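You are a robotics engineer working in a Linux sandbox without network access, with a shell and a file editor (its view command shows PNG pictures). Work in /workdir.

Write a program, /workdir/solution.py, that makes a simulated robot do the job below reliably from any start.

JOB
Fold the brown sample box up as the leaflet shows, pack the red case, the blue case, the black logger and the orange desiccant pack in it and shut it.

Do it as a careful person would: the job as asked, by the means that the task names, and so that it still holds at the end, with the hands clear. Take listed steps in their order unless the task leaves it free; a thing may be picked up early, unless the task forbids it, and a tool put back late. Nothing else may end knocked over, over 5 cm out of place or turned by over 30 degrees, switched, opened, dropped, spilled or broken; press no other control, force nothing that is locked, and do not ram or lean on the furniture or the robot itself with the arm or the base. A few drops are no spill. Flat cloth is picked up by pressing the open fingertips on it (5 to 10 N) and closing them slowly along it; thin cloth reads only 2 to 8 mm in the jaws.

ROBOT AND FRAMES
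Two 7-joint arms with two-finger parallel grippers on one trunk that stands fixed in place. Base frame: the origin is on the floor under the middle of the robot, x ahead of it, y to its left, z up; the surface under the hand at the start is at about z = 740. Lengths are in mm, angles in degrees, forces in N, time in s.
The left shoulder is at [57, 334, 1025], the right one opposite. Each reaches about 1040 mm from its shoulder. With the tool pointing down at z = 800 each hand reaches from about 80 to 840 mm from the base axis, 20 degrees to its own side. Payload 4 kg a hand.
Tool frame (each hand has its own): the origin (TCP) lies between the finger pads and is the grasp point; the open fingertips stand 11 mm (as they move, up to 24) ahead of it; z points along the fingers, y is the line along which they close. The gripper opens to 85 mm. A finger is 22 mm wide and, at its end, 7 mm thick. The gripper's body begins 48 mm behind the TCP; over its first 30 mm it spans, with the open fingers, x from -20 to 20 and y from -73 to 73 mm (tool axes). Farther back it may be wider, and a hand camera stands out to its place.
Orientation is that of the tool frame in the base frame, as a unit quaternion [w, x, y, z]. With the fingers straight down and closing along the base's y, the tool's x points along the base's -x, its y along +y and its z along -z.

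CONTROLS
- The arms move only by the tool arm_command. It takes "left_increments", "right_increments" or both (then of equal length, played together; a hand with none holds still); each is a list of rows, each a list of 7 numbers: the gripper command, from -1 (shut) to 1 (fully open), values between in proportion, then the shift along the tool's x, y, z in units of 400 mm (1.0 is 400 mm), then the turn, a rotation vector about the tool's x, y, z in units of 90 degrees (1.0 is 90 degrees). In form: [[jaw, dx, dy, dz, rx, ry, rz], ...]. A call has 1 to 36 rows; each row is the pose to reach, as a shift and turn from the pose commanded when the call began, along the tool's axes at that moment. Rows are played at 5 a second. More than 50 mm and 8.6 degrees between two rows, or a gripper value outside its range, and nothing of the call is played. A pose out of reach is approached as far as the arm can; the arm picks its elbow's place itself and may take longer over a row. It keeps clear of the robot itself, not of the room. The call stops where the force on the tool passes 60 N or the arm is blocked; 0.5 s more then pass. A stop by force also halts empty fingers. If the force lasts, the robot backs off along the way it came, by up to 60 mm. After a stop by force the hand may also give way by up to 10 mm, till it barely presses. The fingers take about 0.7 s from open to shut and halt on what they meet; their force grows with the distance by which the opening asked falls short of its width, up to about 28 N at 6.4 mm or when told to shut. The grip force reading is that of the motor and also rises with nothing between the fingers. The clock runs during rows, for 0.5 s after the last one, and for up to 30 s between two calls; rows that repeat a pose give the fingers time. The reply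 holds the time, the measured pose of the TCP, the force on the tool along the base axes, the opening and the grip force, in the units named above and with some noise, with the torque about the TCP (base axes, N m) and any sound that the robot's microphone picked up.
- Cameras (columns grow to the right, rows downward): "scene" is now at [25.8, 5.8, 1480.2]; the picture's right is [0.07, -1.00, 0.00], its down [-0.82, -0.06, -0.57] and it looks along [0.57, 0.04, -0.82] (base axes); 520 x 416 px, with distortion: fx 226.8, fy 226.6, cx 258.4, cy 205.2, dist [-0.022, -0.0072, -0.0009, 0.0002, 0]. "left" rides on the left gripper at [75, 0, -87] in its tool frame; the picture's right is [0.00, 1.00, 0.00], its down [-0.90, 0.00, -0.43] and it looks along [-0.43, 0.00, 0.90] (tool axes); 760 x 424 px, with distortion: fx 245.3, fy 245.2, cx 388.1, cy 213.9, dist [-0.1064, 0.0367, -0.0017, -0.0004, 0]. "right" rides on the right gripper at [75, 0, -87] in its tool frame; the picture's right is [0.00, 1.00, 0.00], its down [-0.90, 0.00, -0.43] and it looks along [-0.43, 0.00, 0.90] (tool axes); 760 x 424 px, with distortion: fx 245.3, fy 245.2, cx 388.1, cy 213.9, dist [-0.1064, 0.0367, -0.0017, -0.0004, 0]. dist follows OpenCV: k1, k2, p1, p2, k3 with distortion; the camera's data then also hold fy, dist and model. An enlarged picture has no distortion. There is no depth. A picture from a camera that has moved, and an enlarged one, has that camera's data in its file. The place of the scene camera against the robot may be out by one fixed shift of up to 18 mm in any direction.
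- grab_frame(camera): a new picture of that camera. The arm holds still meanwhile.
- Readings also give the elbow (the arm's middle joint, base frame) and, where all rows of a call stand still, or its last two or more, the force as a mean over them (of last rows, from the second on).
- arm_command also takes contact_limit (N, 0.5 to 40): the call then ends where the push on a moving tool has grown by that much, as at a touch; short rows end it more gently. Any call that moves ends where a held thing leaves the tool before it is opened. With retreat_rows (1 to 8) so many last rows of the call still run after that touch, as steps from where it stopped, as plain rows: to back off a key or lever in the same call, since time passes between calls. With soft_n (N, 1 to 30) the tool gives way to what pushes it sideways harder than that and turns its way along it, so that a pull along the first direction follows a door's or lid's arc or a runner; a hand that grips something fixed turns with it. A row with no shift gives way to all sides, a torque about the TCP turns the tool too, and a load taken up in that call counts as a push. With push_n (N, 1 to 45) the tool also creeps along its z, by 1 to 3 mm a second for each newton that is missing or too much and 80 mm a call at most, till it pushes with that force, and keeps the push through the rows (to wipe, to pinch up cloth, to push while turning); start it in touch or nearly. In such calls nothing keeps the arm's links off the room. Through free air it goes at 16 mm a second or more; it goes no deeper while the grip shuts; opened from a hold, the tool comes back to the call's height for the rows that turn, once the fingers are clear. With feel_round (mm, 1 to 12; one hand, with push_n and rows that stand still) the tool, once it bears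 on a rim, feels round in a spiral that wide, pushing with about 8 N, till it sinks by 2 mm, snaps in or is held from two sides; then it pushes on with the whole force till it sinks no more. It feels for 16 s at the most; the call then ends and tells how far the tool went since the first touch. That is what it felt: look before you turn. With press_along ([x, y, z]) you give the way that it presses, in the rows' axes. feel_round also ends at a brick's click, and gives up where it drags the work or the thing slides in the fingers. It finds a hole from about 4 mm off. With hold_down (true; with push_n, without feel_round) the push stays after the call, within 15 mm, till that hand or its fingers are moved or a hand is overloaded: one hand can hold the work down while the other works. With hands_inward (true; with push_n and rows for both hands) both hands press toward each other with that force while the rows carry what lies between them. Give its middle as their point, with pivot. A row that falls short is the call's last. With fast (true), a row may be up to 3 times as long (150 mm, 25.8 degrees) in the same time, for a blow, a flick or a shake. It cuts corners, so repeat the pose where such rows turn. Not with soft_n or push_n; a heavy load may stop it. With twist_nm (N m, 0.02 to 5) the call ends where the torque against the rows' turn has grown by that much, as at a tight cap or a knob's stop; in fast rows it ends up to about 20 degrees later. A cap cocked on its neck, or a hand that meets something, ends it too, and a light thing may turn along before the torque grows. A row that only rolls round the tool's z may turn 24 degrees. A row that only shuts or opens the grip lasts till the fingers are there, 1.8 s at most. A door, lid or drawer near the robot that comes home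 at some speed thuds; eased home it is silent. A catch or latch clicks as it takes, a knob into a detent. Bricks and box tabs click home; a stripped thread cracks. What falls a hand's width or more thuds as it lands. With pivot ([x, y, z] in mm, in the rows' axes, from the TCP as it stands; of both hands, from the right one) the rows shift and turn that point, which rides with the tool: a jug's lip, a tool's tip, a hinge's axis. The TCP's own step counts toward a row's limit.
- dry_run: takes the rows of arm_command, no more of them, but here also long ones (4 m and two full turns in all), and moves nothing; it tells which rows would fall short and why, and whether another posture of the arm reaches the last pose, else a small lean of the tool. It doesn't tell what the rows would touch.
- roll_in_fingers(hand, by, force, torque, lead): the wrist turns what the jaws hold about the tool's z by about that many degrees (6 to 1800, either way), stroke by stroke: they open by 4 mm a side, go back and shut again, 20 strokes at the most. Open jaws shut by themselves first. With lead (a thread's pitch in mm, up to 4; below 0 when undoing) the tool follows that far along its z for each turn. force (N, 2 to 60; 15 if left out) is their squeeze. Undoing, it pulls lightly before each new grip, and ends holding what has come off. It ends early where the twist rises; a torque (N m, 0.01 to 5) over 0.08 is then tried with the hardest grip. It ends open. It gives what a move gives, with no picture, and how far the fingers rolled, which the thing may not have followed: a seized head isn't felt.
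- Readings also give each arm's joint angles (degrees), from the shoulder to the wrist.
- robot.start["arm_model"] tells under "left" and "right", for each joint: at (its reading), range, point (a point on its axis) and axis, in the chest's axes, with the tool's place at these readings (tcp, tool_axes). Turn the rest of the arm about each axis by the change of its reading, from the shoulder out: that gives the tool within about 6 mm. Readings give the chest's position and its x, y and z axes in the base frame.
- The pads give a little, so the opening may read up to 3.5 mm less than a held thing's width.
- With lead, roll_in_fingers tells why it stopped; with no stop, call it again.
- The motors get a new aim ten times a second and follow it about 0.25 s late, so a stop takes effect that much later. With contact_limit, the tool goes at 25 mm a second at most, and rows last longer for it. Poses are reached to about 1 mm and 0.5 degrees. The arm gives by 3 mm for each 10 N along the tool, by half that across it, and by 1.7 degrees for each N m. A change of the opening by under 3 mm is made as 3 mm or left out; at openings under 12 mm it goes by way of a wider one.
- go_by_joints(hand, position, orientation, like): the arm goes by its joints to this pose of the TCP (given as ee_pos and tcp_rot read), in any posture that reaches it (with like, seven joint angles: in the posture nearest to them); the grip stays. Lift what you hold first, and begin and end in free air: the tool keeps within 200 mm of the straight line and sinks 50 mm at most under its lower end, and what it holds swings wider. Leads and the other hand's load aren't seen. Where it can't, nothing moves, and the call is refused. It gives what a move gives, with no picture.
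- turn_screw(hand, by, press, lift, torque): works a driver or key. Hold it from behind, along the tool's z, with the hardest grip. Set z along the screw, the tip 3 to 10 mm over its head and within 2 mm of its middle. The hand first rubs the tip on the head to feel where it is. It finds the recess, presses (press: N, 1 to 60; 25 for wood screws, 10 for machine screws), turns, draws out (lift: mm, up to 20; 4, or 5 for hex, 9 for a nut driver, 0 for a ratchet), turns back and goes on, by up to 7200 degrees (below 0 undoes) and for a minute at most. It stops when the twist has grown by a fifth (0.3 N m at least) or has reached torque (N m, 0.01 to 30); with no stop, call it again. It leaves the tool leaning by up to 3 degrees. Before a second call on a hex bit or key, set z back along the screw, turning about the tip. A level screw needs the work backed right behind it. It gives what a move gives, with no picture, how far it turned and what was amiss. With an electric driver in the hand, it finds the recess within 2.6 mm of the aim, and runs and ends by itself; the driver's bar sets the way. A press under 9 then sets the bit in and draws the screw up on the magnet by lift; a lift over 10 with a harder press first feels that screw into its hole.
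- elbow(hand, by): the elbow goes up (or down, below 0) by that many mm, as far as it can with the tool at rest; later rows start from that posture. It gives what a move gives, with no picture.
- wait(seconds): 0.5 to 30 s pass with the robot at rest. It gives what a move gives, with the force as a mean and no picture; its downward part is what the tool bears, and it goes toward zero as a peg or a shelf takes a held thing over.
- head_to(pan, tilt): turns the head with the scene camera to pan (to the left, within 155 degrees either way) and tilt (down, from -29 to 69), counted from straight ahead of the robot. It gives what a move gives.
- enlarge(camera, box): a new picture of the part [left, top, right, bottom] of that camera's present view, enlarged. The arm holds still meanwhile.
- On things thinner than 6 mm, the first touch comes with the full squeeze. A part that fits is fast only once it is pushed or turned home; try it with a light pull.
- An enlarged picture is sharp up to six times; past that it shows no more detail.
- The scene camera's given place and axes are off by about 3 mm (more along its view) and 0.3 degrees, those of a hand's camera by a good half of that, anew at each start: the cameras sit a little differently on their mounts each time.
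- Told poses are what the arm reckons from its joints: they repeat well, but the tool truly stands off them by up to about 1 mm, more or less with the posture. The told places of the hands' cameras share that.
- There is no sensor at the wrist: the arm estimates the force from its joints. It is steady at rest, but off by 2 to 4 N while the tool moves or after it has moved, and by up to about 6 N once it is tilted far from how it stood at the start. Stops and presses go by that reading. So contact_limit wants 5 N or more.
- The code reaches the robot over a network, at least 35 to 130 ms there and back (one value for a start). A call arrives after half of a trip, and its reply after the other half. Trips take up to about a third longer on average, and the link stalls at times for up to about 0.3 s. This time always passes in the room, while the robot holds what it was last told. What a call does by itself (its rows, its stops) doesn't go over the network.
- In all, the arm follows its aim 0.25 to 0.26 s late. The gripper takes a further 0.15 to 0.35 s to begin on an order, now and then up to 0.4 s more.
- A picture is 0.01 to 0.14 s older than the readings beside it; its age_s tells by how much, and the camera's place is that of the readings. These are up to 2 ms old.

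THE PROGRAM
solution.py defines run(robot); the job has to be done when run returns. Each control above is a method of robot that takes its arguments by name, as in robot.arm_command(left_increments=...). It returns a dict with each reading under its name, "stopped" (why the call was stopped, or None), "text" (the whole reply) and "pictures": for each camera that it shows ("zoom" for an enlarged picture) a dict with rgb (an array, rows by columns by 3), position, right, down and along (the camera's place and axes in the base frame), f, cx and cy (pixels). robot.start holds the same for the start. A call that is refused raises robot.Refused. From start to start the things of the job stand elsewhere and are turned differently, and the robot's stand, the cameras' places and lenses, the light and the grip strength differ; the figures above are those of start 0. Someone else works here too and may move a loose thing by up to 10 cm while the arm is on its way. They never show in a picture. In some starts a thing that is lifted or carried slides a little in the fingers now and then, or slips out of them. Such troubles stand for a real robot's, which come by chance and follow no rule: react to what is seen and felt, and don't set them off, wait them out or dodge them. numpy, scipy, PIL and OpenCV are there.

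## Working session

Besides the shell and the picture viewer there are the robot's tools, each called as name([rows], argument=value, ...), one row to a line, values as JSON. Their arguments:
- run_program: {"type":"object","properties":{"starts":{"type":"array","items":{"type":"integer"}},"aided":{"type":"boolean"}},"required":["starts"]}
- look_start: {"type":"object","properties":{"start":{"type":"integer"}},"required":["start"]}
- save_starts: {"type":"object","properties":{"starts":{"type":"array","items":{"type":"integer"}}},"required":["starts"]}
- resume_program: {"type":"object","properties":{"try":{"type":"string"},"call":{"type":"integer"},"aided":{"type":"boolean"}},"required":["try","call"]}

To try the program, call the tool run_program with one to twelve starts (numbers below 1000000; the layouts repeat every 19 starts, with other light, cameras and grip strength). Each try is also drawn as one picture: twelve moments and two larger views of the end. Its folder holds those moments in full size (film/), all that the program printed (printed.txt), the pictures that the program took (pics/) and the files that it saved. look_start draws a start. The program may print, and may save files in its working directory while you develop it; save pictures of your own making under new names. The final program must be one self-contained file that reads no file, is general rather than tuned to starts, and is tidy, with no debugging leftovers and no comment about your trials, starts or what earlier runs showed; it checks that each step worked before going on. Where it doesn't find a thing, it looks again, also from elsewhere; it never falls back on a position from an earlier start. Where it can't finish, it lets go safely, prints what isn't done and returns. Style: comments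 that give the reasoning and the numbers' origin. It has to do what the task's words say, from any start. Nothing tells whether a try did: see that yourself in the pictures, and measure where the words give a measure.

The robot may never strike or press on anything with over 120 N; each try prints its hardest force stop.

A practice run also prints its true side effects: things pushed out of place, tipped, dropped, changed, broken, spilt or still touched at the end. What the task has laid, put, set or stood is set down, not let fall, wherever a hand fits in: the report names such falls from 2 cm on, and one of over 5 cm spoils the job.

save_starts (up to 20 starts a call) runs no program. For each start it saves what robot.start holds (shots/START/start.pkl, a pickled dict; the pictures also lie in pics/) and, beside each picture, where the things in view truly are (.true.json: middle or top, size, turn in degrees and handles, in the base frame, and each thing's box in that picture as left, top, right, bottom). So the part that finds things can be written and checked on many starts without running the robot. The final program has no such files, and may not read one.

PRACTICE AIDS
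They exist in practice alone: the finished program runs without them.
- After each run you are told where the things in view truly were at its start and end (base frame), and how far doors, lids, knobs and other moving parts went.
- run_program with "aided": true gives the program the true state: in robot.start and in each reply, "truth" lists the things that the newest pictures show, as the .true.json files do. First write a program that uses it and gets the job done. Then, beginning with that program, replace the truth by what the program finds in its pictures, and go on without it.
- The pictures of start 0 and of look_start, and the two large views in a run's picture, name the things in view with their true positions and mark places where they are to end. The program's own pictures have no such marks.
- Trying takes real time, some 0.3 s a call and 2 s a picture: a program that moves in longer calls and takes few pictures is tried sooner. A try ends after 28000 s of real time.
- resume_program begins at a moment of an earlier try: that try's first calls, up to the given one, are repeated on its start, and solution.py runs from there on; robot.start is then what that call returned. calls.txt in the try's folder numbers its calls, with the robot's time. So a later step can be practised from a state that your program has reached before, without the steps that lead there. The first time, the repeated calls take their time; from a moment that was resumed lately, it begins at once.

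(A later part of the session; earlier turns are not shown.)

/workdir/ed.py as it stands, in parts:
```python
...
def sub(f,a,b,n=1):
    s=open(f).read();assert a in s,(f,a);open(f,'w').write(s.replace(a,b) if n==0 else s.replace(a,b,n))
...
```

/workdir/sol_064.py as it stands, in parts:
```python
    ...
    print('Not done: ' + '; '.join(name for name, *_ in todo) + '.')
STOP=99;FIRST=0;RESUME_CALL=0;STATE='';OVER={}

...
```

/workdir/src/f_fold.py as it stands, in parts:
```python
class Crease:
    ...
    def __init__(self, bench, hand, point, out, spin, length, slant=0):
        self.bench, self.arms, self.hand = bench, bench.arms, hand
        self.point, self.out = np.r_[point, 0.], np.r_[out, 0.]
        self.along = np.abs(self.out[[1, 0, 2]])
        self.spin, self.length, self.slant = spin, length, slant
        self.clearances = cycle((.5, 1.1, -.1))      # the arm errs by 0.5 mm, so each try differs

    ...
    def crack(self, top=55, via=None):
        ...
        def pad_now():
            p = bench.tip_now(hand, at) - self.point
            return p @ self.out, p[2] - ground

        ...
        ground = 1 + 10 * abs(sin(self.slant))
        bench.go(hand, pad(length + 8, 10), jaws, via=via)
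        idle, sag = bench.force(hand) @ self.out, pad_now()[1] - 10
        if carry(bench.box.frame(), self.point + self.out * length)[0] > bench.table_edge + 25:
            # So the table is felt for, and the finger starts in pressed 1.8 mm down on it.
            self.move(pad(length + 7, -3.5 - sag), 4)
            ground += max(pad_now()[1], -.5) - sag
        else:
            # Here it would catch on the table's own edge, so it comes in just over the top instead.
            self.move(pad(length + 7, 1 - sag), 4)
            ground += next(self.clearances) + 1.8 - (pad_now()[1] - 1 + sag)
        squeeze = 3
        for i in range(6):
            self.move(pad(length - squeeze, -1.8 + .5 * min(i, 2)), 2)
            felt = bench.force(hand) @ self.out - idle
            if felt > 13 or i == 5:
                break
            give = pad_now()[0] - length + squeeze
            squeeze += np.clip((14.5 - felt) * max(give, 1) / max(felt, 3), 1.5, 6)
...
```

```bash
cd /workdir && cat src/e_bench.py
```

```text
# ---------------------------------------------------------------- work at the table
# With their hands here, the arms hide nothing of the work from the scene camera.
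CLEAR = {'left': (400, 340, 1050), 'right': (360, -500, 1050)}


class Bench:
    """The robot at its table: looking for the box, moving about it, holding and sliding it."""

    def __init__(self, robot):
        self.arms = Arms(robot)
        self.box = Box()
        self.cameras = {'scene': Camera(12, .3), 'left': Camera(1.7, .17), 'right': Camera(1.7, .17)}
        self.overview = None        # the scene camera's whole picture
        self.room = None            # for each cell of GRID, mm to the nearest obstacle
        self.table_edge = None      # x of the table's near edge
        self.work = None            # what the box was last slid into place for
        self.holder = None          # (hand, v) of the fingertip that pins the box down
        self.idle_force = None      # what that hand read just before it touched
        self.softness = None        # and how far it gave way, in mm for each N

    # Poses and readings in the box frame.

    def tip(self, point, axes, at=(0, 0, TIP)):
        """The TCP pose that puts the tool's point `at` on `point`."""
        return self.box.frame() @ frame(point, axes) @ frame(-np.array(at, float))

    def tip_now(self, hand, at=(0, 0, TIP)):
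        return carry(inv(self.box.frame()) @ self.arms.pose(hand), at)

    def force(self, hand):
        return self.arms.force(hand) @ self.box.frame()[:3, :3]

    def touch(self, point, normal, axes):
        """The pose in which the rim of the shut fingertips meets a surface at `point`."""
        normal = np.array(normal, float)
        return self.tip(point + normal * (np.abs(normal @ axes[:, :2]) @ (10, 6)), axes)

    # Looking.

    def view(self, camera):
        return View(self.arms.call('grab_frame', camera=camera)['pictures'][camera], self.cameras[camera])

    def zoom(self, points, margin):
        """An enlarged scene picture of these points."""
        pixels, depth = self.overview.project(points)
        margin = margin * self.overview.focal[0] / depth.mean()
        size = self.overview.shape[::-1]
        low = np.clip(pixels.min(0) - margin, 0, np.subtract(size, 40))
        high = np.clip(pixels.max(0) + margin, low + 40, size)
        reply = self.arms.call('enlarge', camera='scene', box=[int(v) for v in (*low, *high)])
        return View(reply['pictures']['zoom'], self.cameras['scene'])

    def zoom_box(self):
        return self.zoom(np.concatenate(list(self.box.solids().values())), 45)

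    def look(self, hands=HANDS, **expected):
        """Measures the box's place, and the creases named (name=expected angle) afresh."""
        box = self.box
        expected = {name.replace('_', ' '): angle for name, angle in expected.items()}
        box.values.update(expected)
        before = dict(box.values)
        views = [self.zoom_box()] + [self.view(hand) for hand in hands]
        for lost in range(3):
            if lost:
                # Someone has moved the box, or the arms hide it: search the whole table.
                if lost == 2:
                    self.clear_view()
                    views = views[:1]
                box.values.update(before)
                search_box(self.view('scene'), box, range(-45, 46, 5) if lost == 1 else range(-180, 180, 5))
                views[0] = self.zoom_box()
            if read_box(views, box, expected):
                return
        raise Failed('the box cannot be made out')

    def clear_view(self):
        """The joint angles put the elbows up and leave joint 7 room for every later spin."""
        self.let_go()
        self.arms.by_joints('left', frame(CLEAR['left'], lean(0, 0, 270)), [0, 5, 0, 100, 0, 75, -90])
        self.arms.by_joints('right', frame(CLEAR['right'], lean(0, 0, -270)), [-30, 5, 0, 100, 0, 75, -60])

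    def survey(self):
        """Finds the blank, learns the cameras' errors from it and maps the free table."""
        self.clear_view()
        box = self.box
        for pan in (-8, -30, 15):
            self.arms.call('head_to', pan=pan, tilt=60)
            self.overview = self.view('scene')
            box['x'], box['y'] = 460, -120
            if search_box(self.overview, box, range(-180, 180, 5)) > 90000:     # the blank has 125000 mm2
                break
        else:
            raise Failed('the blank is not to be seen')
        for _ in range(3):
            if self.calibrate():
                break
            self.clear_view()
            self.overview = self.view('scene')
            search_box(self.overview, box, range(-45, 46, 5))
        else:
            raise Failed("the blank's outline does not fit the pictures")
        self.map_table()

    def calibrate(self):
        """Each hand pictures its end of the blank twice, half a turn apart, so its errors cancel."""
        views = [self.zoom_box()]
        middle = carry(self.box.frame(), (0, -65, 0))
        for spin in (90, 270):
            for hand in HANDS:
                place = (max(middle[0], 420), middle[1] + SIDE[hand] * 160, TABLE_Z + 250)
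                self.go(hand, frame(place, lean(0, SIDE[hand] * 8, SIDE[hand] * spin)), 0)
            views += [self.view(hand) for hand in HANDS]
        return fit_box(views, self.box, cameras=self.cameras.values(), reach=30)

    def map_table(self):
        """Distances to the leaflet, the goods' board and all else that is neither table nor blank."""
        view = self.overview
        table, card, model = (from_above(view, kind) > .5 for kind in
                              (view.table, view.card, view.paint(self.box.solids().values())))
        parts = cv2.connectedComponents(cv2.dilate(np.uint8(card | model), np.ones((3, 3))))[1]
        blank = np.isin(parts, parts[model])
        # The edge is the sharpest rise in the share of green: the floor below may look green in parts.
        ahead = (GRID[..., 1] > -420) & (GRID[..., 1] < 20) & ~blank
        share = 1 - (ahead & ~table).sum(1) / (ahead.sum(1) + 1)
        edge = 5 + int(np.argmax(np.convolve(share[:90], [1] * 4 + [-1] * 4, 'valid')))
        self.table_edge = GRID[edge, 0, 0]
        free = np.uint8(table | blank)
        free[:edge + 3] = 1
        free = cv2.morphologyEx(free, cv2.MORPH_CLOSE, np.ones((3, 3)))
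        # Glare bleaches the table, but unlike a thing such a patch has no darker parts.
        parts = cv2.connectedComponents(1 - free)[1]
        dark = from_above(view, view.rgb[..., 1]) < 190
        free[(np.bincount(parts.flat, dark.flat) < .03 * np.bincount(parts.flat))[parts]] = 1
        self.room = cv2.distanceTransform(free, cv2.DIST_L2, 5) * CELL

    def room_at(self, x, y):
        row, col = (np.clip(np.int32(np.round((c - start) / CELL)), 0, n - 1)
                    for c, start, n in zip((x, y), GRID[0, 0], GRID.shape))
        return self.room[row, col]

    # Moving about.

    def go(self, hand, pose, jaws=None, height=110, via=None):
        """Up, across and down to a pose; `via` is a v along which to pass the other hand."""
        self.arms.rise(hand, height)
        ends = [self.arms.aim[hand], raised(pose, height)]
        if via is not None:
            across = self.box.frame()[:3, 1]
            ends = [frame(m[:3, 3] + across * (via - carry(inv(self.box.frame()), m[:3, 3])[1]), m[:3, :3])
                    for m in ends]
        self.arms.move(hand, [ends[0], *swing(hand, *ends), raised(pose, height), pose], jaws=jaws)
        if norm(self.arms.force(hand)) > 14:
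            raise Failed(f'the {hand} hand has met something')
        self.arms.settle(hand)

    def park(self, hand, v=230, height=130):
        """Out of the other hand's way, with the camera on the box."""
        self.go(hand, self.tip((0, SIDE[hand] * v, 190), lean(0, SIDE[hand] * 35, SIDE[hand] * 270)),
                height=height)

    def press(self, hand, pose, newtons):
        """From 15 mm above `pose`, down until the hand presses that hard (the arm gives 1 to 3 N/mm)."""
        self.arms.move(hand, frame((0, 0, 15)) @ pose)
        self.idle_force = self.force(hand)
        depth = newtons / 3 - 5
        for _ in range(5):
            self.arms.move(hand, frame((0, 0, -depth)) @ pose, 6)
            felt = (self.force(hand) - self.idle_force)[2]
            self.softness = np.clip((self.arms.pose(hand) - self.arms.aim[hand])[2, 3] / max(felt, 3), .25, 1)
            if felt > newtons - 3:
                return
            depth += np.clip((newtons - felt) * self.softness, 2, 16)
        raise Failed('the fingertip finds nothing to press on')

    def hold(self, hand, v, tilt=20, height=110):
        """Pins the card at (0, v) with one fingertip, leaning away from the other hand.

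        Under 27 N, the friction of table and pad together outlasts the other hand's 14 N push.
        """
        axes = lean(0, SIDE[hand] * tilt, SIDE[hand] * 270)
        if self.holder and self.holder[0] == OTHER[hand]:
            self.park(OTHER[hand])
            self.holder = None
        for _ in range(4):
            if self.holder == (hand, v) and norm(self.tip_now(hand)[:2] - (0, v)) < 14:
                return
            self.holder = None
            self.go(hand, self.tip((0, v, 70), axes), 0, height)
            self.look([hand])
            if norm(self.tip_now(hand)[:2] - (0, v)) < 14:
                self.press(hand, self.tip((0, v, 0), axes), 27)
                self.holder = hand, v
                self.look([hand])
        raise Failed('the box will not stay under the finger')

    def brace(self, against):
        """The holding finger leans 5 N into the push to come, so that it does not give way."""
        hand = self.holder[0]
        for _ in range(3):
            miss = np.r_[5 * np.array(against), -27] + self.force(hand) - self.idle_force
            if np.abs(miss).max() < 2.5:
                break
            shift = self.box.frame()[:3, :3] @ (miss * self.softness * (1, 1, .7)).clip(-10, 10)
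            self.arms.move(hand, frame(shift) @ self.arms.aim[hand], 4)

    def let_go(self):
        for hand in HANDS:
            if self.arms.opening(hand) > self.arms.jaws[hand] + 1.5:        # it holds something
                self.arms.grip(hand, min(85, self.arms.opening(hand) + 12))
            self.arms.rise(hand, 230)
        self.holder = None

    def awkwardness(self, work, x, y, yaw=0):
        """How ill a place of the box suits some work; 0 is easy, and up to about 3 will do.

        The arms work well with the wrist 285 to 700 mm from the shoulder and 160 mm or more
        ahead of the trunk; the spots that the work sweeps need free table; and the base must
        lie on the table with 15 mm to spare.
        """
        def over(excess, unit):
            return (np.maximum(excess, 0) / unit) ** 2

        hand_poses, spots = work
        axes = turn((0, 0, 1), yaw)
        cost = over(self.table_edge + 107 - x, 4) + over(420 - x, 50) + over(abs(wrap(yaw)) - 2, 2)
        for hand, point, tilt in hand_poses:
            wrist = axes @ (point - WRIST * lean(*tilt, 0)[:, 2]) + (0, 0, TABLE_Z)
            dx, dy, dz = wrist - SHOULDER[hand]
            span = np.sqrt((x + dx) ** 2 + (y + dy) ** 2 + dz ** 2)
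            cost = cost + over(285 - span, 10) + over(span - 700, 6)
            cost = cost + over(160 - x - wrist[0], 6) * (np.abs(y + wrist[1]) < 334)
        for u, v in spots:
            room = self.room_at(*(np.add(at, step) for at, step in zip((x, y), axes @ (u, v, 0))))
            cost = cost + over(14 - room, 5) + 30 * (room == 0)
        return cost

    def best_place(self, work):
        x, y = np.meshgrid(np.arange(300., 540, 4), np.arange(-330., -70, 4))
        cost = self.awkwardness(work, x, y)
        # Smoothing keeps the choice off the brink, as a slide ends some mm from its aim.
        best = np.argmin(cv2.blur(cost, (5, 5)) + np.hypot(x - self.box['x'], y - self.box['y']) / 100)
        return x.flat[best], y.flat[best], cost.flat[best]

    def slide(self, work):
        """Slides the box to where the work is easiest, under one fingertip of each hand.

        A pad grips the card little better than the card does the table.  So the fingers stand
        as far apart as they can, to have leverage, and go a fifth farther than the box should.
        """
        box, self.work = self.box, work
        x, y, least = self.best_place(work)
        places = {'left': (0, 158 if box['front wall'] < 15 else 30, 0), 'right': (0, -300, 0)}
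        axes = {hand: lean(0, SIDE[hand] * 18, SIDE[hand] * 270) for hand in HANDS}

        def finger(hand, at, z=0):
            return frame(carry(at, places[hand]) + (0, 0, z), axes[hand]) @ frame((0, 0, -TIP))

        for slack in (1, 1, 1.5, 2, 3, 5, 8):
            start = np.array([box['x'], box['y'], wrap(box['yaw'])])
            if self.awkwardness(work, *start) < least + slack:
                return
            if self.holder:
                self.arms.rise(self.holder[0], 110)
                self.holder = None
            for hand in reversed(HANDS):
                self.go(hand, finger(hand, box.frame(), 70), 0)
            self.look()
            if any(norm(self.tip_now(hand)[:2] - places[hand][:2]) > 14 for hand in HANDS):
                continue
            for hand in HANDS:
                self.press(hand, finger(hand, box.frame()), 12)
            start = np.array([box['x'], box['y'], wrap(box['yaw'])])
            way = (x, y, 0) - start
            depths = {hand: (self.arms.aim[hand] - finger(hand, box.frame()))[2, 3] for hand in HANDS}
            route = np.linspace(start, start + way * 1.2, min(36, int(norm(way * (1, 1, 4)) / 6) + 3))
            self.arms.play({hand: [finger(hand, flat_frame(*p), depths[hand]) for p in route]
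                            for hand in HANDS})
            # The arms have given way by some mm under the drag: make that up.
            lag = {hand: (self.arms.aim[hand] - self.arms.pose(hand))[:2, 3] for hand in HANDS}
            self.arms.play({hand: [frame((*lag[hand].clip(-6, 6), 0)) @ self.arms.aim[hand]] * 2
                            for hand in HANDS})
            box['x'], box['y'], box['yaw'] = x, y, 0
            for hand in HANDS:
                self.arms.rise(hand, 130)
            self.look()
        raise Failed('the box cannot be slid into reach')
```

```bash
cd /workdir && cat src/g_pack.py; cat cr2.py
```

```text
class Packer(Folder):
    """Packing, with the left hand: the goods lie on its side."""

    # Middles of the patches of table in which a thing is looked for.
    PATCHES = [(x, y) for y in (160, -140, -440) for x in (430, 710)]

    def __init__(self, robot):
        super().__init__(robot)
        self.seen = {}              # name: Thing, where each of the goods was last known to be
        self.slots = {}             # name: (u, v) of its place in the box
        self.carried = None         # (name, size between the jaws)

    def in_box_frame(self, name, points=(0, 0, 0)):
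        """(u, v) of points given in a thing's own frame, whose x runs along its length."""
        return carry(inv(self.box.frame()) @ flat_frame(*self.seen[name][:3]), points)[..., :2]

    def floor_at(self, x, y):
        u, v, _ = carry(inv(self.box.frame()), (x, y, 0))
        if abs(u) < 92 and abs(v) < 82:
            return TABLE_Z + CARD
        return BOARD_Z if self.room_at(x, y) == 0 else TABLE_Z

    def locate(self, name, near):
        """Searches the table, from `near` outward: with the scene camera, then with the left hand's."""
        patches = [near] + sorted(self.PATCHES, key=lambda p: norm(np.subtract(p, near)))
        self.arms.rise('left', 150)
        self.go('left', frame(CLEAR['left'], lean(0, 0, 180)))
        for middle in patches:
            found = find_thing(self.zoom([(*middle, BOARD_Z)], 215), name, middle, 205, self.floor_at(*middle))
            if found:
                return found
        for middle in patches[:5]:
            self.hover(*middle, 90, 310)        # over the leaflet, which is 270 mm high
            search = self.view('left'), name, middle, 205, self.floor_at(*middle)
            found = find_thing(*search) or find_fallen(*search)
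            if found:
                return found
        raise Failed(f'the {name} is not to be seen')

    def sight(self, name):
        """Finds a thing afresh, with the left hand's camera right over it."""
        for _ in range(5):
            x, y, yaw, width, _ = self.seen[name]
            self.hover(x, y, yaw, jaws=width + 14)
            search = self.view('left'), name, (x, y), 130, self.floor_at(x, y)
            near = find_thing(*search) or find_fallen(*search)
            self.seen[name] = near or self.locate(name, (x, y))
            if near and np.hypot(near.x - x, near.y - y) < 25:
                return
        raise Failed(f'the {name} cannot be made out')

    def spin_for(self, x, y, yaw, camera=60):
        """The spin that closes the jaws across `yaw`, with the camera about so many degrees left of
        the arm's line: there it is clear of the leaflet, and joint 7 is clear of its ends."""
        dx, dy = (x, y) - SHOULDER['left'][:2]
        middle = min(215, 180 + camera + np.degrees(np.arctan2(dy, dx)))
        return middle + wrap(yaw - middle, 180)

    def corner(self, pose):
        """Where the left hand turns on its way to a pose, so as to pass in front of the leaflet."""
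        right, left = sorted((self.arms.aim['left'], pose), key=lambda m: m[1, 3])
        x, y, z = left[:3, 3]
        return frame((min(x, right[0, 3]) if y > right[1, 3] + 70 else x, y, max(z, right[2, 3])), left[:3, :3])

    def hover(self, x, y, yaw, height=150, jaws=None):
        """The left hand goes over a place, or as near to it as it reaches at that height."""
        away = np.array([x, y]) - SHOULDER['left'][:2]
        limit = np.sqrt(695 ** 2 - (height + 25) ** 2)
        x, y = SHOULDER['left'][:2] + away * np.clip(norm(away), 260, limit) / norm(away)
        pose = frame((x, y, TABLE_Z + height), lean(0, 0, self.spin_for(x, y, yaw)))
        self.arms.rise('left', height)
        self.go('left', raised(self.corner(pose), height), jaws)
        self.go('left', pose)

    def take(self, name, axes, size):
        """Grips a thing across its side of this size, with the fingertips 3 mm over the board."""
        x, y = self.seen[name][:2]
        jaws = min(85, size + (10 if self.floor_at(x, y) == TABLE_Z + CARD else 14))
        z = max(self.floor_at(x, y) + 3, TABLE_Z + 7) + 11 * abs(axes[2, 0])
        pose = frame((x, y, z), axes) @ frame((0, 0, -tip_ahead(size)))
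        above = frame((0, 0, self.seen[name].height + 11)) @ pose
        self.go('left', above, jaws, 85)
        if self.arms.move('left', pose, 4, contact_limit=8):
            self.arms.move('left', above)
            raise Failed(f'the fingers landed on something by the {name}')
        # 12 mm short gives the full squeeze; shut on nothing, the tips would swing down on the board.
        self.arms.grip('left', size - 12)
        if abs(self.arms.opening('left') - size + 1) > 5:
            self.arms.grip('left', jaws)
            raise Failed(f'the jaws missed the {name}')
        self.carried = name, size

    def follow(self, name):
        """A thing that the left hand has moved is next looked for under that hand."""
        x, y = self.arms.pose('left')[:2, 3]
        self.seen[name] = self.seen[name]._replace(x=x, y=y)

    def bear(self, path):
        """Carries what the left hand holds along a path; stops at once if it slips out."""
        name, size = self.carried
        for pose in path:
            rows = self.arms.rows('left', swing('left', self.arms.aim['left'], pose), 25)
            stopped = self.arms.play({'left': rows})
            self.follow(name)
            if 'left the tool' in str(stopped) or self.arms.opening('left') < size - 7:
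                self.carried = None
                raise Failed(f'the {name} slipped out of the fingers')
            if stopped:
                raise Failed(f'the hand with the {name} was stopped: {stopped}')

    def lower(self, depth):
        """Goes down until the carried thing meets something; tells the fingertips' height then."""
        self.arms.move('left', frame((0, 0, -depth)) @ self.arms.aim['left'], 2, contact_limit=5)
        return carry(self.arms.pose('left'), (0, 0, tip_ahead(self.carried[1])))[2]

    def release(self):
        self.arms.grip('left', min(85, self.carried[1] + 8))
        self.carried = None
        self.arms.rise('left', 90)

    def bring_near(self, name, excess):
        """A thing out of the upright hand's reach is first moved along the table with a leaning one."""
        x, y, yaw, width, _ = self.seen[name]
        away = np.array([x, y]) - SHOULDER['left'][:2]
        # The wrist can lean only about the jaws' line, so they take the sides that face across the arm.
        ways = [np.array([cos(a), sin(a)]) for a in (yaw, yaw + 90)]
        k = int(abs(ways[1] @ away) > abs(ways[0] @ away))
        way = -ways[k] * excess * norm(away) / (ways[k] @ away)
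        tilt = np.clip(np.degrees(np.arcsin(min(1, norm(way) / WRIST))), 12, 35)
        axes = lean(*way / norm(way) * tilt, self.spin_for(x, y, yaw + 90 * k, camera=0))
        self.take(name, axes, GOODS[name][0] if k else width)
        lifted = frame((0, 0, 14)) @ self.arms.aim['left']
        self.bear([lifted, frame((*way, 0)) @ lifted])
        self.lower(26)
        self.release()

    def drag(self, name, way):
        """Slides a thing by (u, v) under one fingertip, where the walls leave the jaws no room."""
        start = self.in_box_frame(name) + 4 * way / norm(way)
        self.go('left', self.tip((*start, 62), lean(0, 0, 270)), 0, 90)
        if self.arms.move('left', self.tip((*start, 8), lean(0, 0, 270)), 2, contact_limit=6):
            pressed = frame((0, 0, -4)) @ self.arms.aim['left']        # about 10 N
            self.arms.move('left', [pressed, frame(self.box.frame()[:3, :2] @ way) @ pressed], 3)
            self.follow(name)
        self.arms.rise('left', 90)

    def put_in(self, name):
        thing, (u, v) = self.seen[name], self.slots[name]
        self.take(name, lean(0, 0, self.spin_for(*thing[:3])), thing.width)
        # Fingertips 68 mm up carry a thing just over the 52 mm walls.
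        at, axes = (0, 0, tip_ahead(thing.width)), lean(0, 0, 180)
        self.bear([raised(self.arms.aim['left'], 68 + at[2])])
        self.look([])
        self.bear([self.corner(self.tip((u, v, 68), axes, at)), self.tip((u, v, 68), axes, at)])
        # If it has slid in the fingers, it may come down on its neighbour: try farther from that.
        for shift in (0, 4, 8):
            over = self.tip((u + np.sign(u) * shift, v, 32), axes, at)
            self.bear([raised(self.arms.aim['left'], 32 + at[2]), over])
            if self.lower(34) < TABLE_Z + CARD + 15:
                return self.release()
        raise Failed(f'the {name} does not go down into its place')

    def corners(self, name):
        length, width = GOODS[name][0], self.seen[name].width
        return self.in_box_frame(name, [(*c, 0) for c in rect(-length / 2, length / 2, -width / 2, width / 2)])

    def is_inside(self, name):
        """Whether it lies in the box, clear of where the wings and the flap come down."""
        u, v = self.corners(name).T
        return np.abs(u).max() < 80 and v.min() > -68 and v.max() < 62

    def is_packed(self, name):
        """Looks whether it lies in its own place, so that it leaves room for the others."""
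        self.sight(name)
        off = np.abs(self.corners(name) - self.slots[name])
        return self.is_inside(name) and (off < (GOODS[name][0] / 2 + 6, 27)).all()

    def pack(self, name):
        """The next move that brings a thing toward its place, wherever it has come to lie."""
        middle, tray = self.in_box_frame(name), np.array([92, 82])
        fingers = self.in_box_frame(name, [(0, side * (self.seen[name].width / 2 + 12), 0) for side in (-1, 1)])
        reach = norm(self.seen[name][:2] - SHOULDER['left'][:2])
        outside = middle - middle.clip(-tray, tray)
        if not outside.any() and norm(self.slots[name] - middle) > 12:
            self.drag(name, self.slots[name] - middle)
        elif outside.any() and (np.abs(fingers) < tray + 20).all(1).any():
            self.drag(name, outside * 35 / norm(outside))
        elif outside.any() and not 255 < reach < 700:
            self.bring_near(name, reach - np.clip(reach, 290, 680))
        else:
            self.put_in(name)

    def let_go(self):
        if self.carried:
            self.lower(80)
            self.release()
        super().let_go()

    def pack_all(self):
        near = self.PATCHES[0]
        for name in GOODS:
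            self.seen[name] = self.locate(name, near)
            near = self.seen[name][:2]
        # Nearest first and back row first, so that none is carried over another.  But one that is
        # too near for the arm waits until there is room to move it out.
        too_near = {name: norm(thing[:2] - SHOULDER['left'][:2]) < 265 for name, thing in self.seen.items()}
        order = sorted(GOODS, key=lambda name: (too_near[name], self.seen[name].x))
        for name in order:
            column = GOODS[name][3]
            self.slots[name] = np.array([column, ROWS[any(u == column for u, _ in self.slots.values())]])
        for name in order * 2:          # the second round finds any that a later one has pushed aside
            self.until(f'packing the {name}', lambda: self.is_packed(name), lambda: self.pack(name),
                       tries=9, will_do=lambda: self.is_inside(name))


def steps(job):
    """The job in the leaflet's order: each step's name, method and arguments."""
    return [
        ('find the blank', job.survey),
        ('slide the blank into reach', job.slide, FIRST_WORK),
        ('fold the near side up', job.fold_side, -1),
        ('make room for the far side', job.slide, TRAY_WORK),
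        ('fold the far side up', job.fold_side, 1),
        ('fold the far back ear in', job.fold_ear, 1, -1),
        ('fold the near back ear in', job.fold_ear, -1, -1),
        ('fold the far front ear in', job.fold_ear, 1, 1),
        ('fold the near front ear in', job.fold_ear, -1, 1),
        ('raise the front wall', job.raise_front),
        ('roll the inner wall in and lock it', job.lock_front),
        ('slide the tray into reach', job.slide, LID_WORK),
        ('raise the back wall', job.raise_back),
        ("fold the lid's flap", job.fold_flap),
        ("fold the lid's far wing", job.fold_wing, 1),
        ("fold the lid's near wing", job.fold_wing, -1),
        ('let the lid up', job.release_lid),
        ('pack the goods', job.pack_all),
        ('shut the lid', job.shut),
    ]


import re,sys,glob,numpy as np
vec=lambda l:[np.array(x.split(),float) for x in re.findall(r'\[([^\]]*)\]',l)]
steps=[int(s) for s in sys.argv[1].split(',')]
for f in sorted(sum((glob.glob(f'runs/{p}*/log.txt') for p in sys.argv[2:]),[])):
    L=[l for l in open(f).read().split('\n') if not l.startswith('   ')];step=None;cur=None;edge=0;x=0;out=[]
    for i,l in enumerate(L):
        if l.startswith('====='): step=int(l.split()[1])
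        if l.startswith('edge'): edge=float(l.split()[1])
        if 'LOOK' in l and ' at [' in l: x=vec(l)[0][0]
        if step not in steps: continue
        if re.match(r'\d+ go:\d+<crack',l): v=vec(l);nom=v[0][2]-v[1][2]-10;cur=[]
        elif re.match(r'\d+ crack',l) and cur is not None: cur.append((l.split()[1],vec(l),l))
        elif cur and not re.match(r'\d+ settle',l):
            names=[c[0] for c in cur];k=0 if step in(2,4,14,15) else 1
            free=cur[0][1][0][2]-cur[0][1][1][2]-nom>-1.5;f0=free;free=0
            sq=[c for c in cur[1+free:] if c[0]==cur[1+free][0]] if len(cur)>1+free else []
            arc=cur[1+free+len(sq)] if len(cur)>1+free+len(sq) else None
            m=re.search(r' (ns|nw|fs|iw|flap)=(\d+)',' '+cur[-1][2].split('|')[1]) if 0 else None
            key={2:'ns',4:'fs',9:'iw',12:'flap',14:'fw',15:'nw'}[step];m=re.findall(r' %s=-?\d+/(\d+)'%key,l)
            out.append(f"  {step} in{x-edge-(140 if step==2 else 126.5):+.0f} {'free' if f0 else 'tabl'} z"+','.join(f'{c[1][0][2]-nom:+.1f}' for c in sq)+' F'+','.join(f'{c[1][2][k]:.0f}' for c in sq)+(f" arcF{arc[1][2][k]:.0f}" if arc else '')+(' OK'+m[-1] if m else ' STOP' if 'PRINT' in l else ' fail'));cur=None
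    print(f[5:-8]);print('\n'.join(out))
```

```bash
cd /workdir && cat > /tmp/e.py <<'E'
import sys;sys.path.insert(0,'/workdir')
from ed import *
sub('f_fold.py',"cycle((.5, 1.1, -.1))      #","cycle((0, .5, -.5))        #")
sub('f_fold.py',"""            # Here it would catch on the table's own edge, so it comes in just over the top instead.
""","""            # Here it would catch on the table's own edge, so it comes in level with the top instead;
            # a slanted finger meets that edge with its corner alone, and needs 1 mm more.
""")
sub('f_fold.py',"ground += next(self.clearances) + 1.8 - (pad_now()[1] - 1 + sag)","ground += .8 + abs(self.slant) / 35 + next(self.clearances) - (pad_now()[1] - 1 + sag)")
E
python3 /tmp/e.py && sed -n 66,80p src/f_fold.py && cat src/dev.py | head -120; python3 mk.py 16; sed -i "s/;OVER={}$/;OVER={'edge':1}/" solution.py; grep -n "^STOP=" solution.py
```

```text
        ground = 1 + 10 * abs(sin(self.slant))
        bench.go(hand, pad(length + 8, 10), jaws, via=via)
        idle, sag = bench.force(hand) @ self.out, pad_now()[1] - 10
        if carry(bench.box.frame(), self.point + self.out * length)[0] > bench.table_edge + 25:
            # So the table is felt for, and the finger starts in pressed 1.8 mm down on it.
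            self.move(pad(length + 7, -3.5 - sag), 4)
            ground += max(pad_now()[1], -.5) - sag
        else:
            # Here it would catch on the table's own edge, so it comes in level with the top instead;
            # a slanted finger meets that edge with its corner alone, and needs 1 mm more.
            self.move(pad(length + 7, 1 - sag), 4)
            ground += .8 + abs(self.slant) / 35 + next(self.clearances) - (pad_now()[1] - 1 + sag)
        squeeze = 3
        for i in range(6):
            self.move(pad(length - squeeze, -1.8 + .5 * min(i, 2)), 2)


import sys,pickle,base64,zlib,time
np.set_printoptions(suppress=True,precision=1,linewidth=250)
LOG=open('log.txt','w');TR={};FRESH=set();NC=[RESUME_CALL];PICS=[];LOOKS=[];JOB=[None]
_print=print
def print(*a,**k):
    _print(*a,**k)
    if not k: _print('PRINT',NC[0],*a,file=LOG,flush=True)
def log(*a): print(*a,file=LOG,flush=True)
NAMES={'lid flap':'flap','left lid wing':'far wing','right lid wing':'near wing','orange desiccant pack':'orange pack','':'box'}
def tname(n):
    n=n.replace('brown sample box','').strip()
    return NAMES.get(n,n.replace('left','far').replace('right','near'))
def ab(k): return ''.join(w[0] for w in k.split()) if ' ' in k else k
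_call=Arms.call
def call(s,control,**k):
    NC[0]+=1
    r=_call(s,control,**k)
    if control in('grab_frame','enlarge'): PICS.append(NC[0])
    if control!='arm_command' and control!='wait': pass
    LAST.clear()
    for t in r.get('truth') or []:
        n=tname(t['name']);o=TR.get(n)
        if o and n in('leaflet','goods board',*GOODS) and (norm(np.subtract(o['centre'],t['centre']))>1.8 or abs(wrap(o['yaw']-t['yaw']))>1.5) and (JOB[0].carried or [0])[0]!=n: log('   MOVED',NC[0],n,o['centre'],o['yaw'],'->',t['centre'],t['yaw'],t['tilt'])
    for t in r.get('truth') or []: TR[tname(t['name'])]=t;FRESH.add(tname(t['name']));LAST.add(tname(t['name']))
    if control in('arm_command','go_by_joints'):
        extra=[l for l in r['text'].split('\n') if not l.startswith(('left_','right_','clock','chest','head pan','left joints','right joints','stops so far'))]
        if extra: log('   !',NC[0],str(extra)[:260])
    return r
LAST=set();Arms.call=call
def where():
    f=sys._getframe(2);o=[]
    while f and len(o)<2:
        if f.f_code.co_name not in('move','<lambda>','grip','rise'): o.append(f'{f.f_code.co_name}:{f.f_lineno}')
        f=f.f_back
    return '<'.join(o)
_move=Arms.move
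def move(s,hand,*a,**k):
    try: return _move(s,hand,*a,**k)
    finally:
        j=JOB[0];e=j.box.frame()[:3,:3].T@(s.pose(hand)[:3,3]-s.aim[hand][:3,3]);o=OTHER[hand]
        log(f"{NC[0]} {where()} {hand[0].upper()}{j.tip_now(hand)} e{e} F{j.force(hand)} w{s.opening(hand):.0f}/{s.opening(o):.0f}"+(f" hF{j.force(o).round()}" if j.holder and j.holder[0]==o else '')+' | '+' '.join(f"{ab(k)}={TR[k]['now']:.0f}" for k in sorted(LAST) if abs(TR[k].get('now',0))>1.5))
Arms.move=move
_play=Arms.play
def play(s,rows,**k):
    r=_play(s,rows,**k)
    if len(rows)>1: log(NC[0],'PLAY',*[f"{h[0].upper()}{s.pose(h)[:3,3]} e{(s.pose(h)-s.aim[h])[:3,3]} F{s.force(h)}" for h in rows],truepose() if 'box' in LAST else '')
    return r
Arms.play=play
def truepose():
    b=TR['box'];yaw=wrap(b['yaw']+180);p=np.array(b['centre'][:2])
    if b['tilt']>2: p=p+np.array([-sin(yaw),cos(yaw)])*81.5*(1-cos(b['tilt']))
    return np.r_[p,yaw]
def report(j,tag):
    b=j.box;o=f"{NC[0]} {tag} at {np.array([b['x'],b['y'],wrap(b['yaw'])])}"
    if 'box' in FRESH: o+=f" ERR{np.array([b['x'],b['y'],wrap(b['yaw'])])-truepose()}"
    q=getattr(b,'quality',None)
    if q:o+=f" n{q[0]} r{q[1]:.2f}"
    for k in list(PANELS)[1:]:
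        t=TR[k]['now'] if k in FRESH else None
        if abs(b[k])>2 or (t and abs(t)>2): o+=f" {ab(k)}={b[k]:.0f}"+('' if t is None else f"/{t:.0f}"+('*' if abs(t-b[k])>6 else ''))
    log(o)
_look=Bench.look
def look(s,*a,**k):
    FRESH.clear();n=len(PICS);before=dict(s.box.values);t0=time.process_time();w=where()
    try: _look(s,*a,**k)
    finally:
        report(s,f'LOOK {w} {time.process_time()-t0:.1f}s')
        LOOKS.append(dict(call=NC[0],where=w,args=a,expected=k,pics=list(range(n,len(PICS))),before=before,after=dict(s.box.values),lid_down=s.box.lid_down,truth={k:TR[k] for k in FRESH},cams={k:(dict(c.values),c.green) for k,c in s.cameras.items()}))
        pickle.dump(LOOKS,open('looks.pkl','wb'))
Bench.look=look
def logged(f):
    def g(view,name,*a):
        r=f(view,name,*a);t=TR.get(name) if name in LAST else None
        log(f"{NC[0]} FIND {f.__name__[5:]} {name} {np.array(r) if r else None}"+(f" true {t['centre']} {t['yaw']} tilt {t['tilt']}" if t else ''));return r
    return g
find_thing,find_fallen=logged(find_thing),logged(find_fallen)
def state(j):
    d={k:v for k,v in j.__dict__.items() if k not in('arms','box','cameras','overview','seen')}
    if j.room is not None: d['room']=np.uint8(j.room.clip(0,40).round())
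    return dict(d=d,box=dict(j.box.values),lid_down=j.box.lid_down,cams={k:(dict(c.values),c.green) for k,c in j.cameras.items()},aim=dict(j.arms.aim),jaws=dict(j.arms.jaws),
      ov=j.overview and {k:getattr(j.overview,k) for k in('focal','centre','told','shape')},call=NC[0])
def run(robot):
    j=JOB[0]=Packer(robot);S={}
    if STATE:
        s=pickle.loads(zlib.decompress(base64.b64decode(STATE)));j.__dict__.update(s['d']);j.room=np.float32(j.room);j.box.values.update(s['box']);j.box.lid_down=s['lid_down']
        for k,(v,g) in s['cams'].items(): j.cameras[k].values.update(v);j.cameras[k].green=g
        j.arms.aim,j.arms.jaws=s['aim'],s['jaws'];j.overview=View.__new__(View);j.overview.__dict__.update(s['ov']);j.overview.camera=j.cameras['scene']
    if STATE and s['call']!=RESUME_CALL:
        j.arms.aim={h:j.arms.pose(h) for h in HANDS};j.arms.jaws={h:j.arms.opening(h) for h in HANDS};j.holder=None;j.box.values.update(OVER);j.recover(list(OVER))
    try:
        for i,(name,step,*args) in enumerate(steps(j)):
            if i<FIRST or (STOP==50 and i not in(0,1,17)): continue
            S[i]=state(j);pickle.dump(S,open('states.pkl','wb'))
            if i>=STOP: break
            log('=====',i,name,'call',NC[0],'t',j.arms.state.get('clock'));ok=attempt(j,name,step,*args);report(j,'DONE')
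            if not ok: raise Failed('gave up')
            if i==0: log('edge',j.table_edge,'places',*[np.array(j.best_place(w)) for w in(FIRST_WORK,TRAY_WORK,LID_WORK)]);cv2.imwrite('room.png',np.uint8(j.room.clip(0,60)*4))
        print('finished',NC[0])
    except Failed as e:
        log('FAILED',e);print('FAILED',i,name,e,NC[0])
if OVER.get('edge'):
    OVER={}
    _bp=Bench.best_place;_aw=Bench.awkwardness;RNG=np.random.default_rng(int(time.time()*1000)%100000);INS={id(FIRST_WORK):(140,RNG.uniform(0,14)),id(LID_WORK):(126.5,RNG.uniform(2,16))}
    def aw(s,work,x,y,yaw=0):
        c=_aw(s,work,x,y,yaw)
        if id(work) in INS and s.table_edge>(190 if work is LID_WORK else 235): c=c+((x-s.table_edge-sum(INS[id(work)]))/2)**2
        return c
    Bench.awkwardness=aw;log('insets',INS.values())
1670:STOP=16;FIRST=0;RESUME_CALL=0;STATE='';OVER={'edge':1}
```

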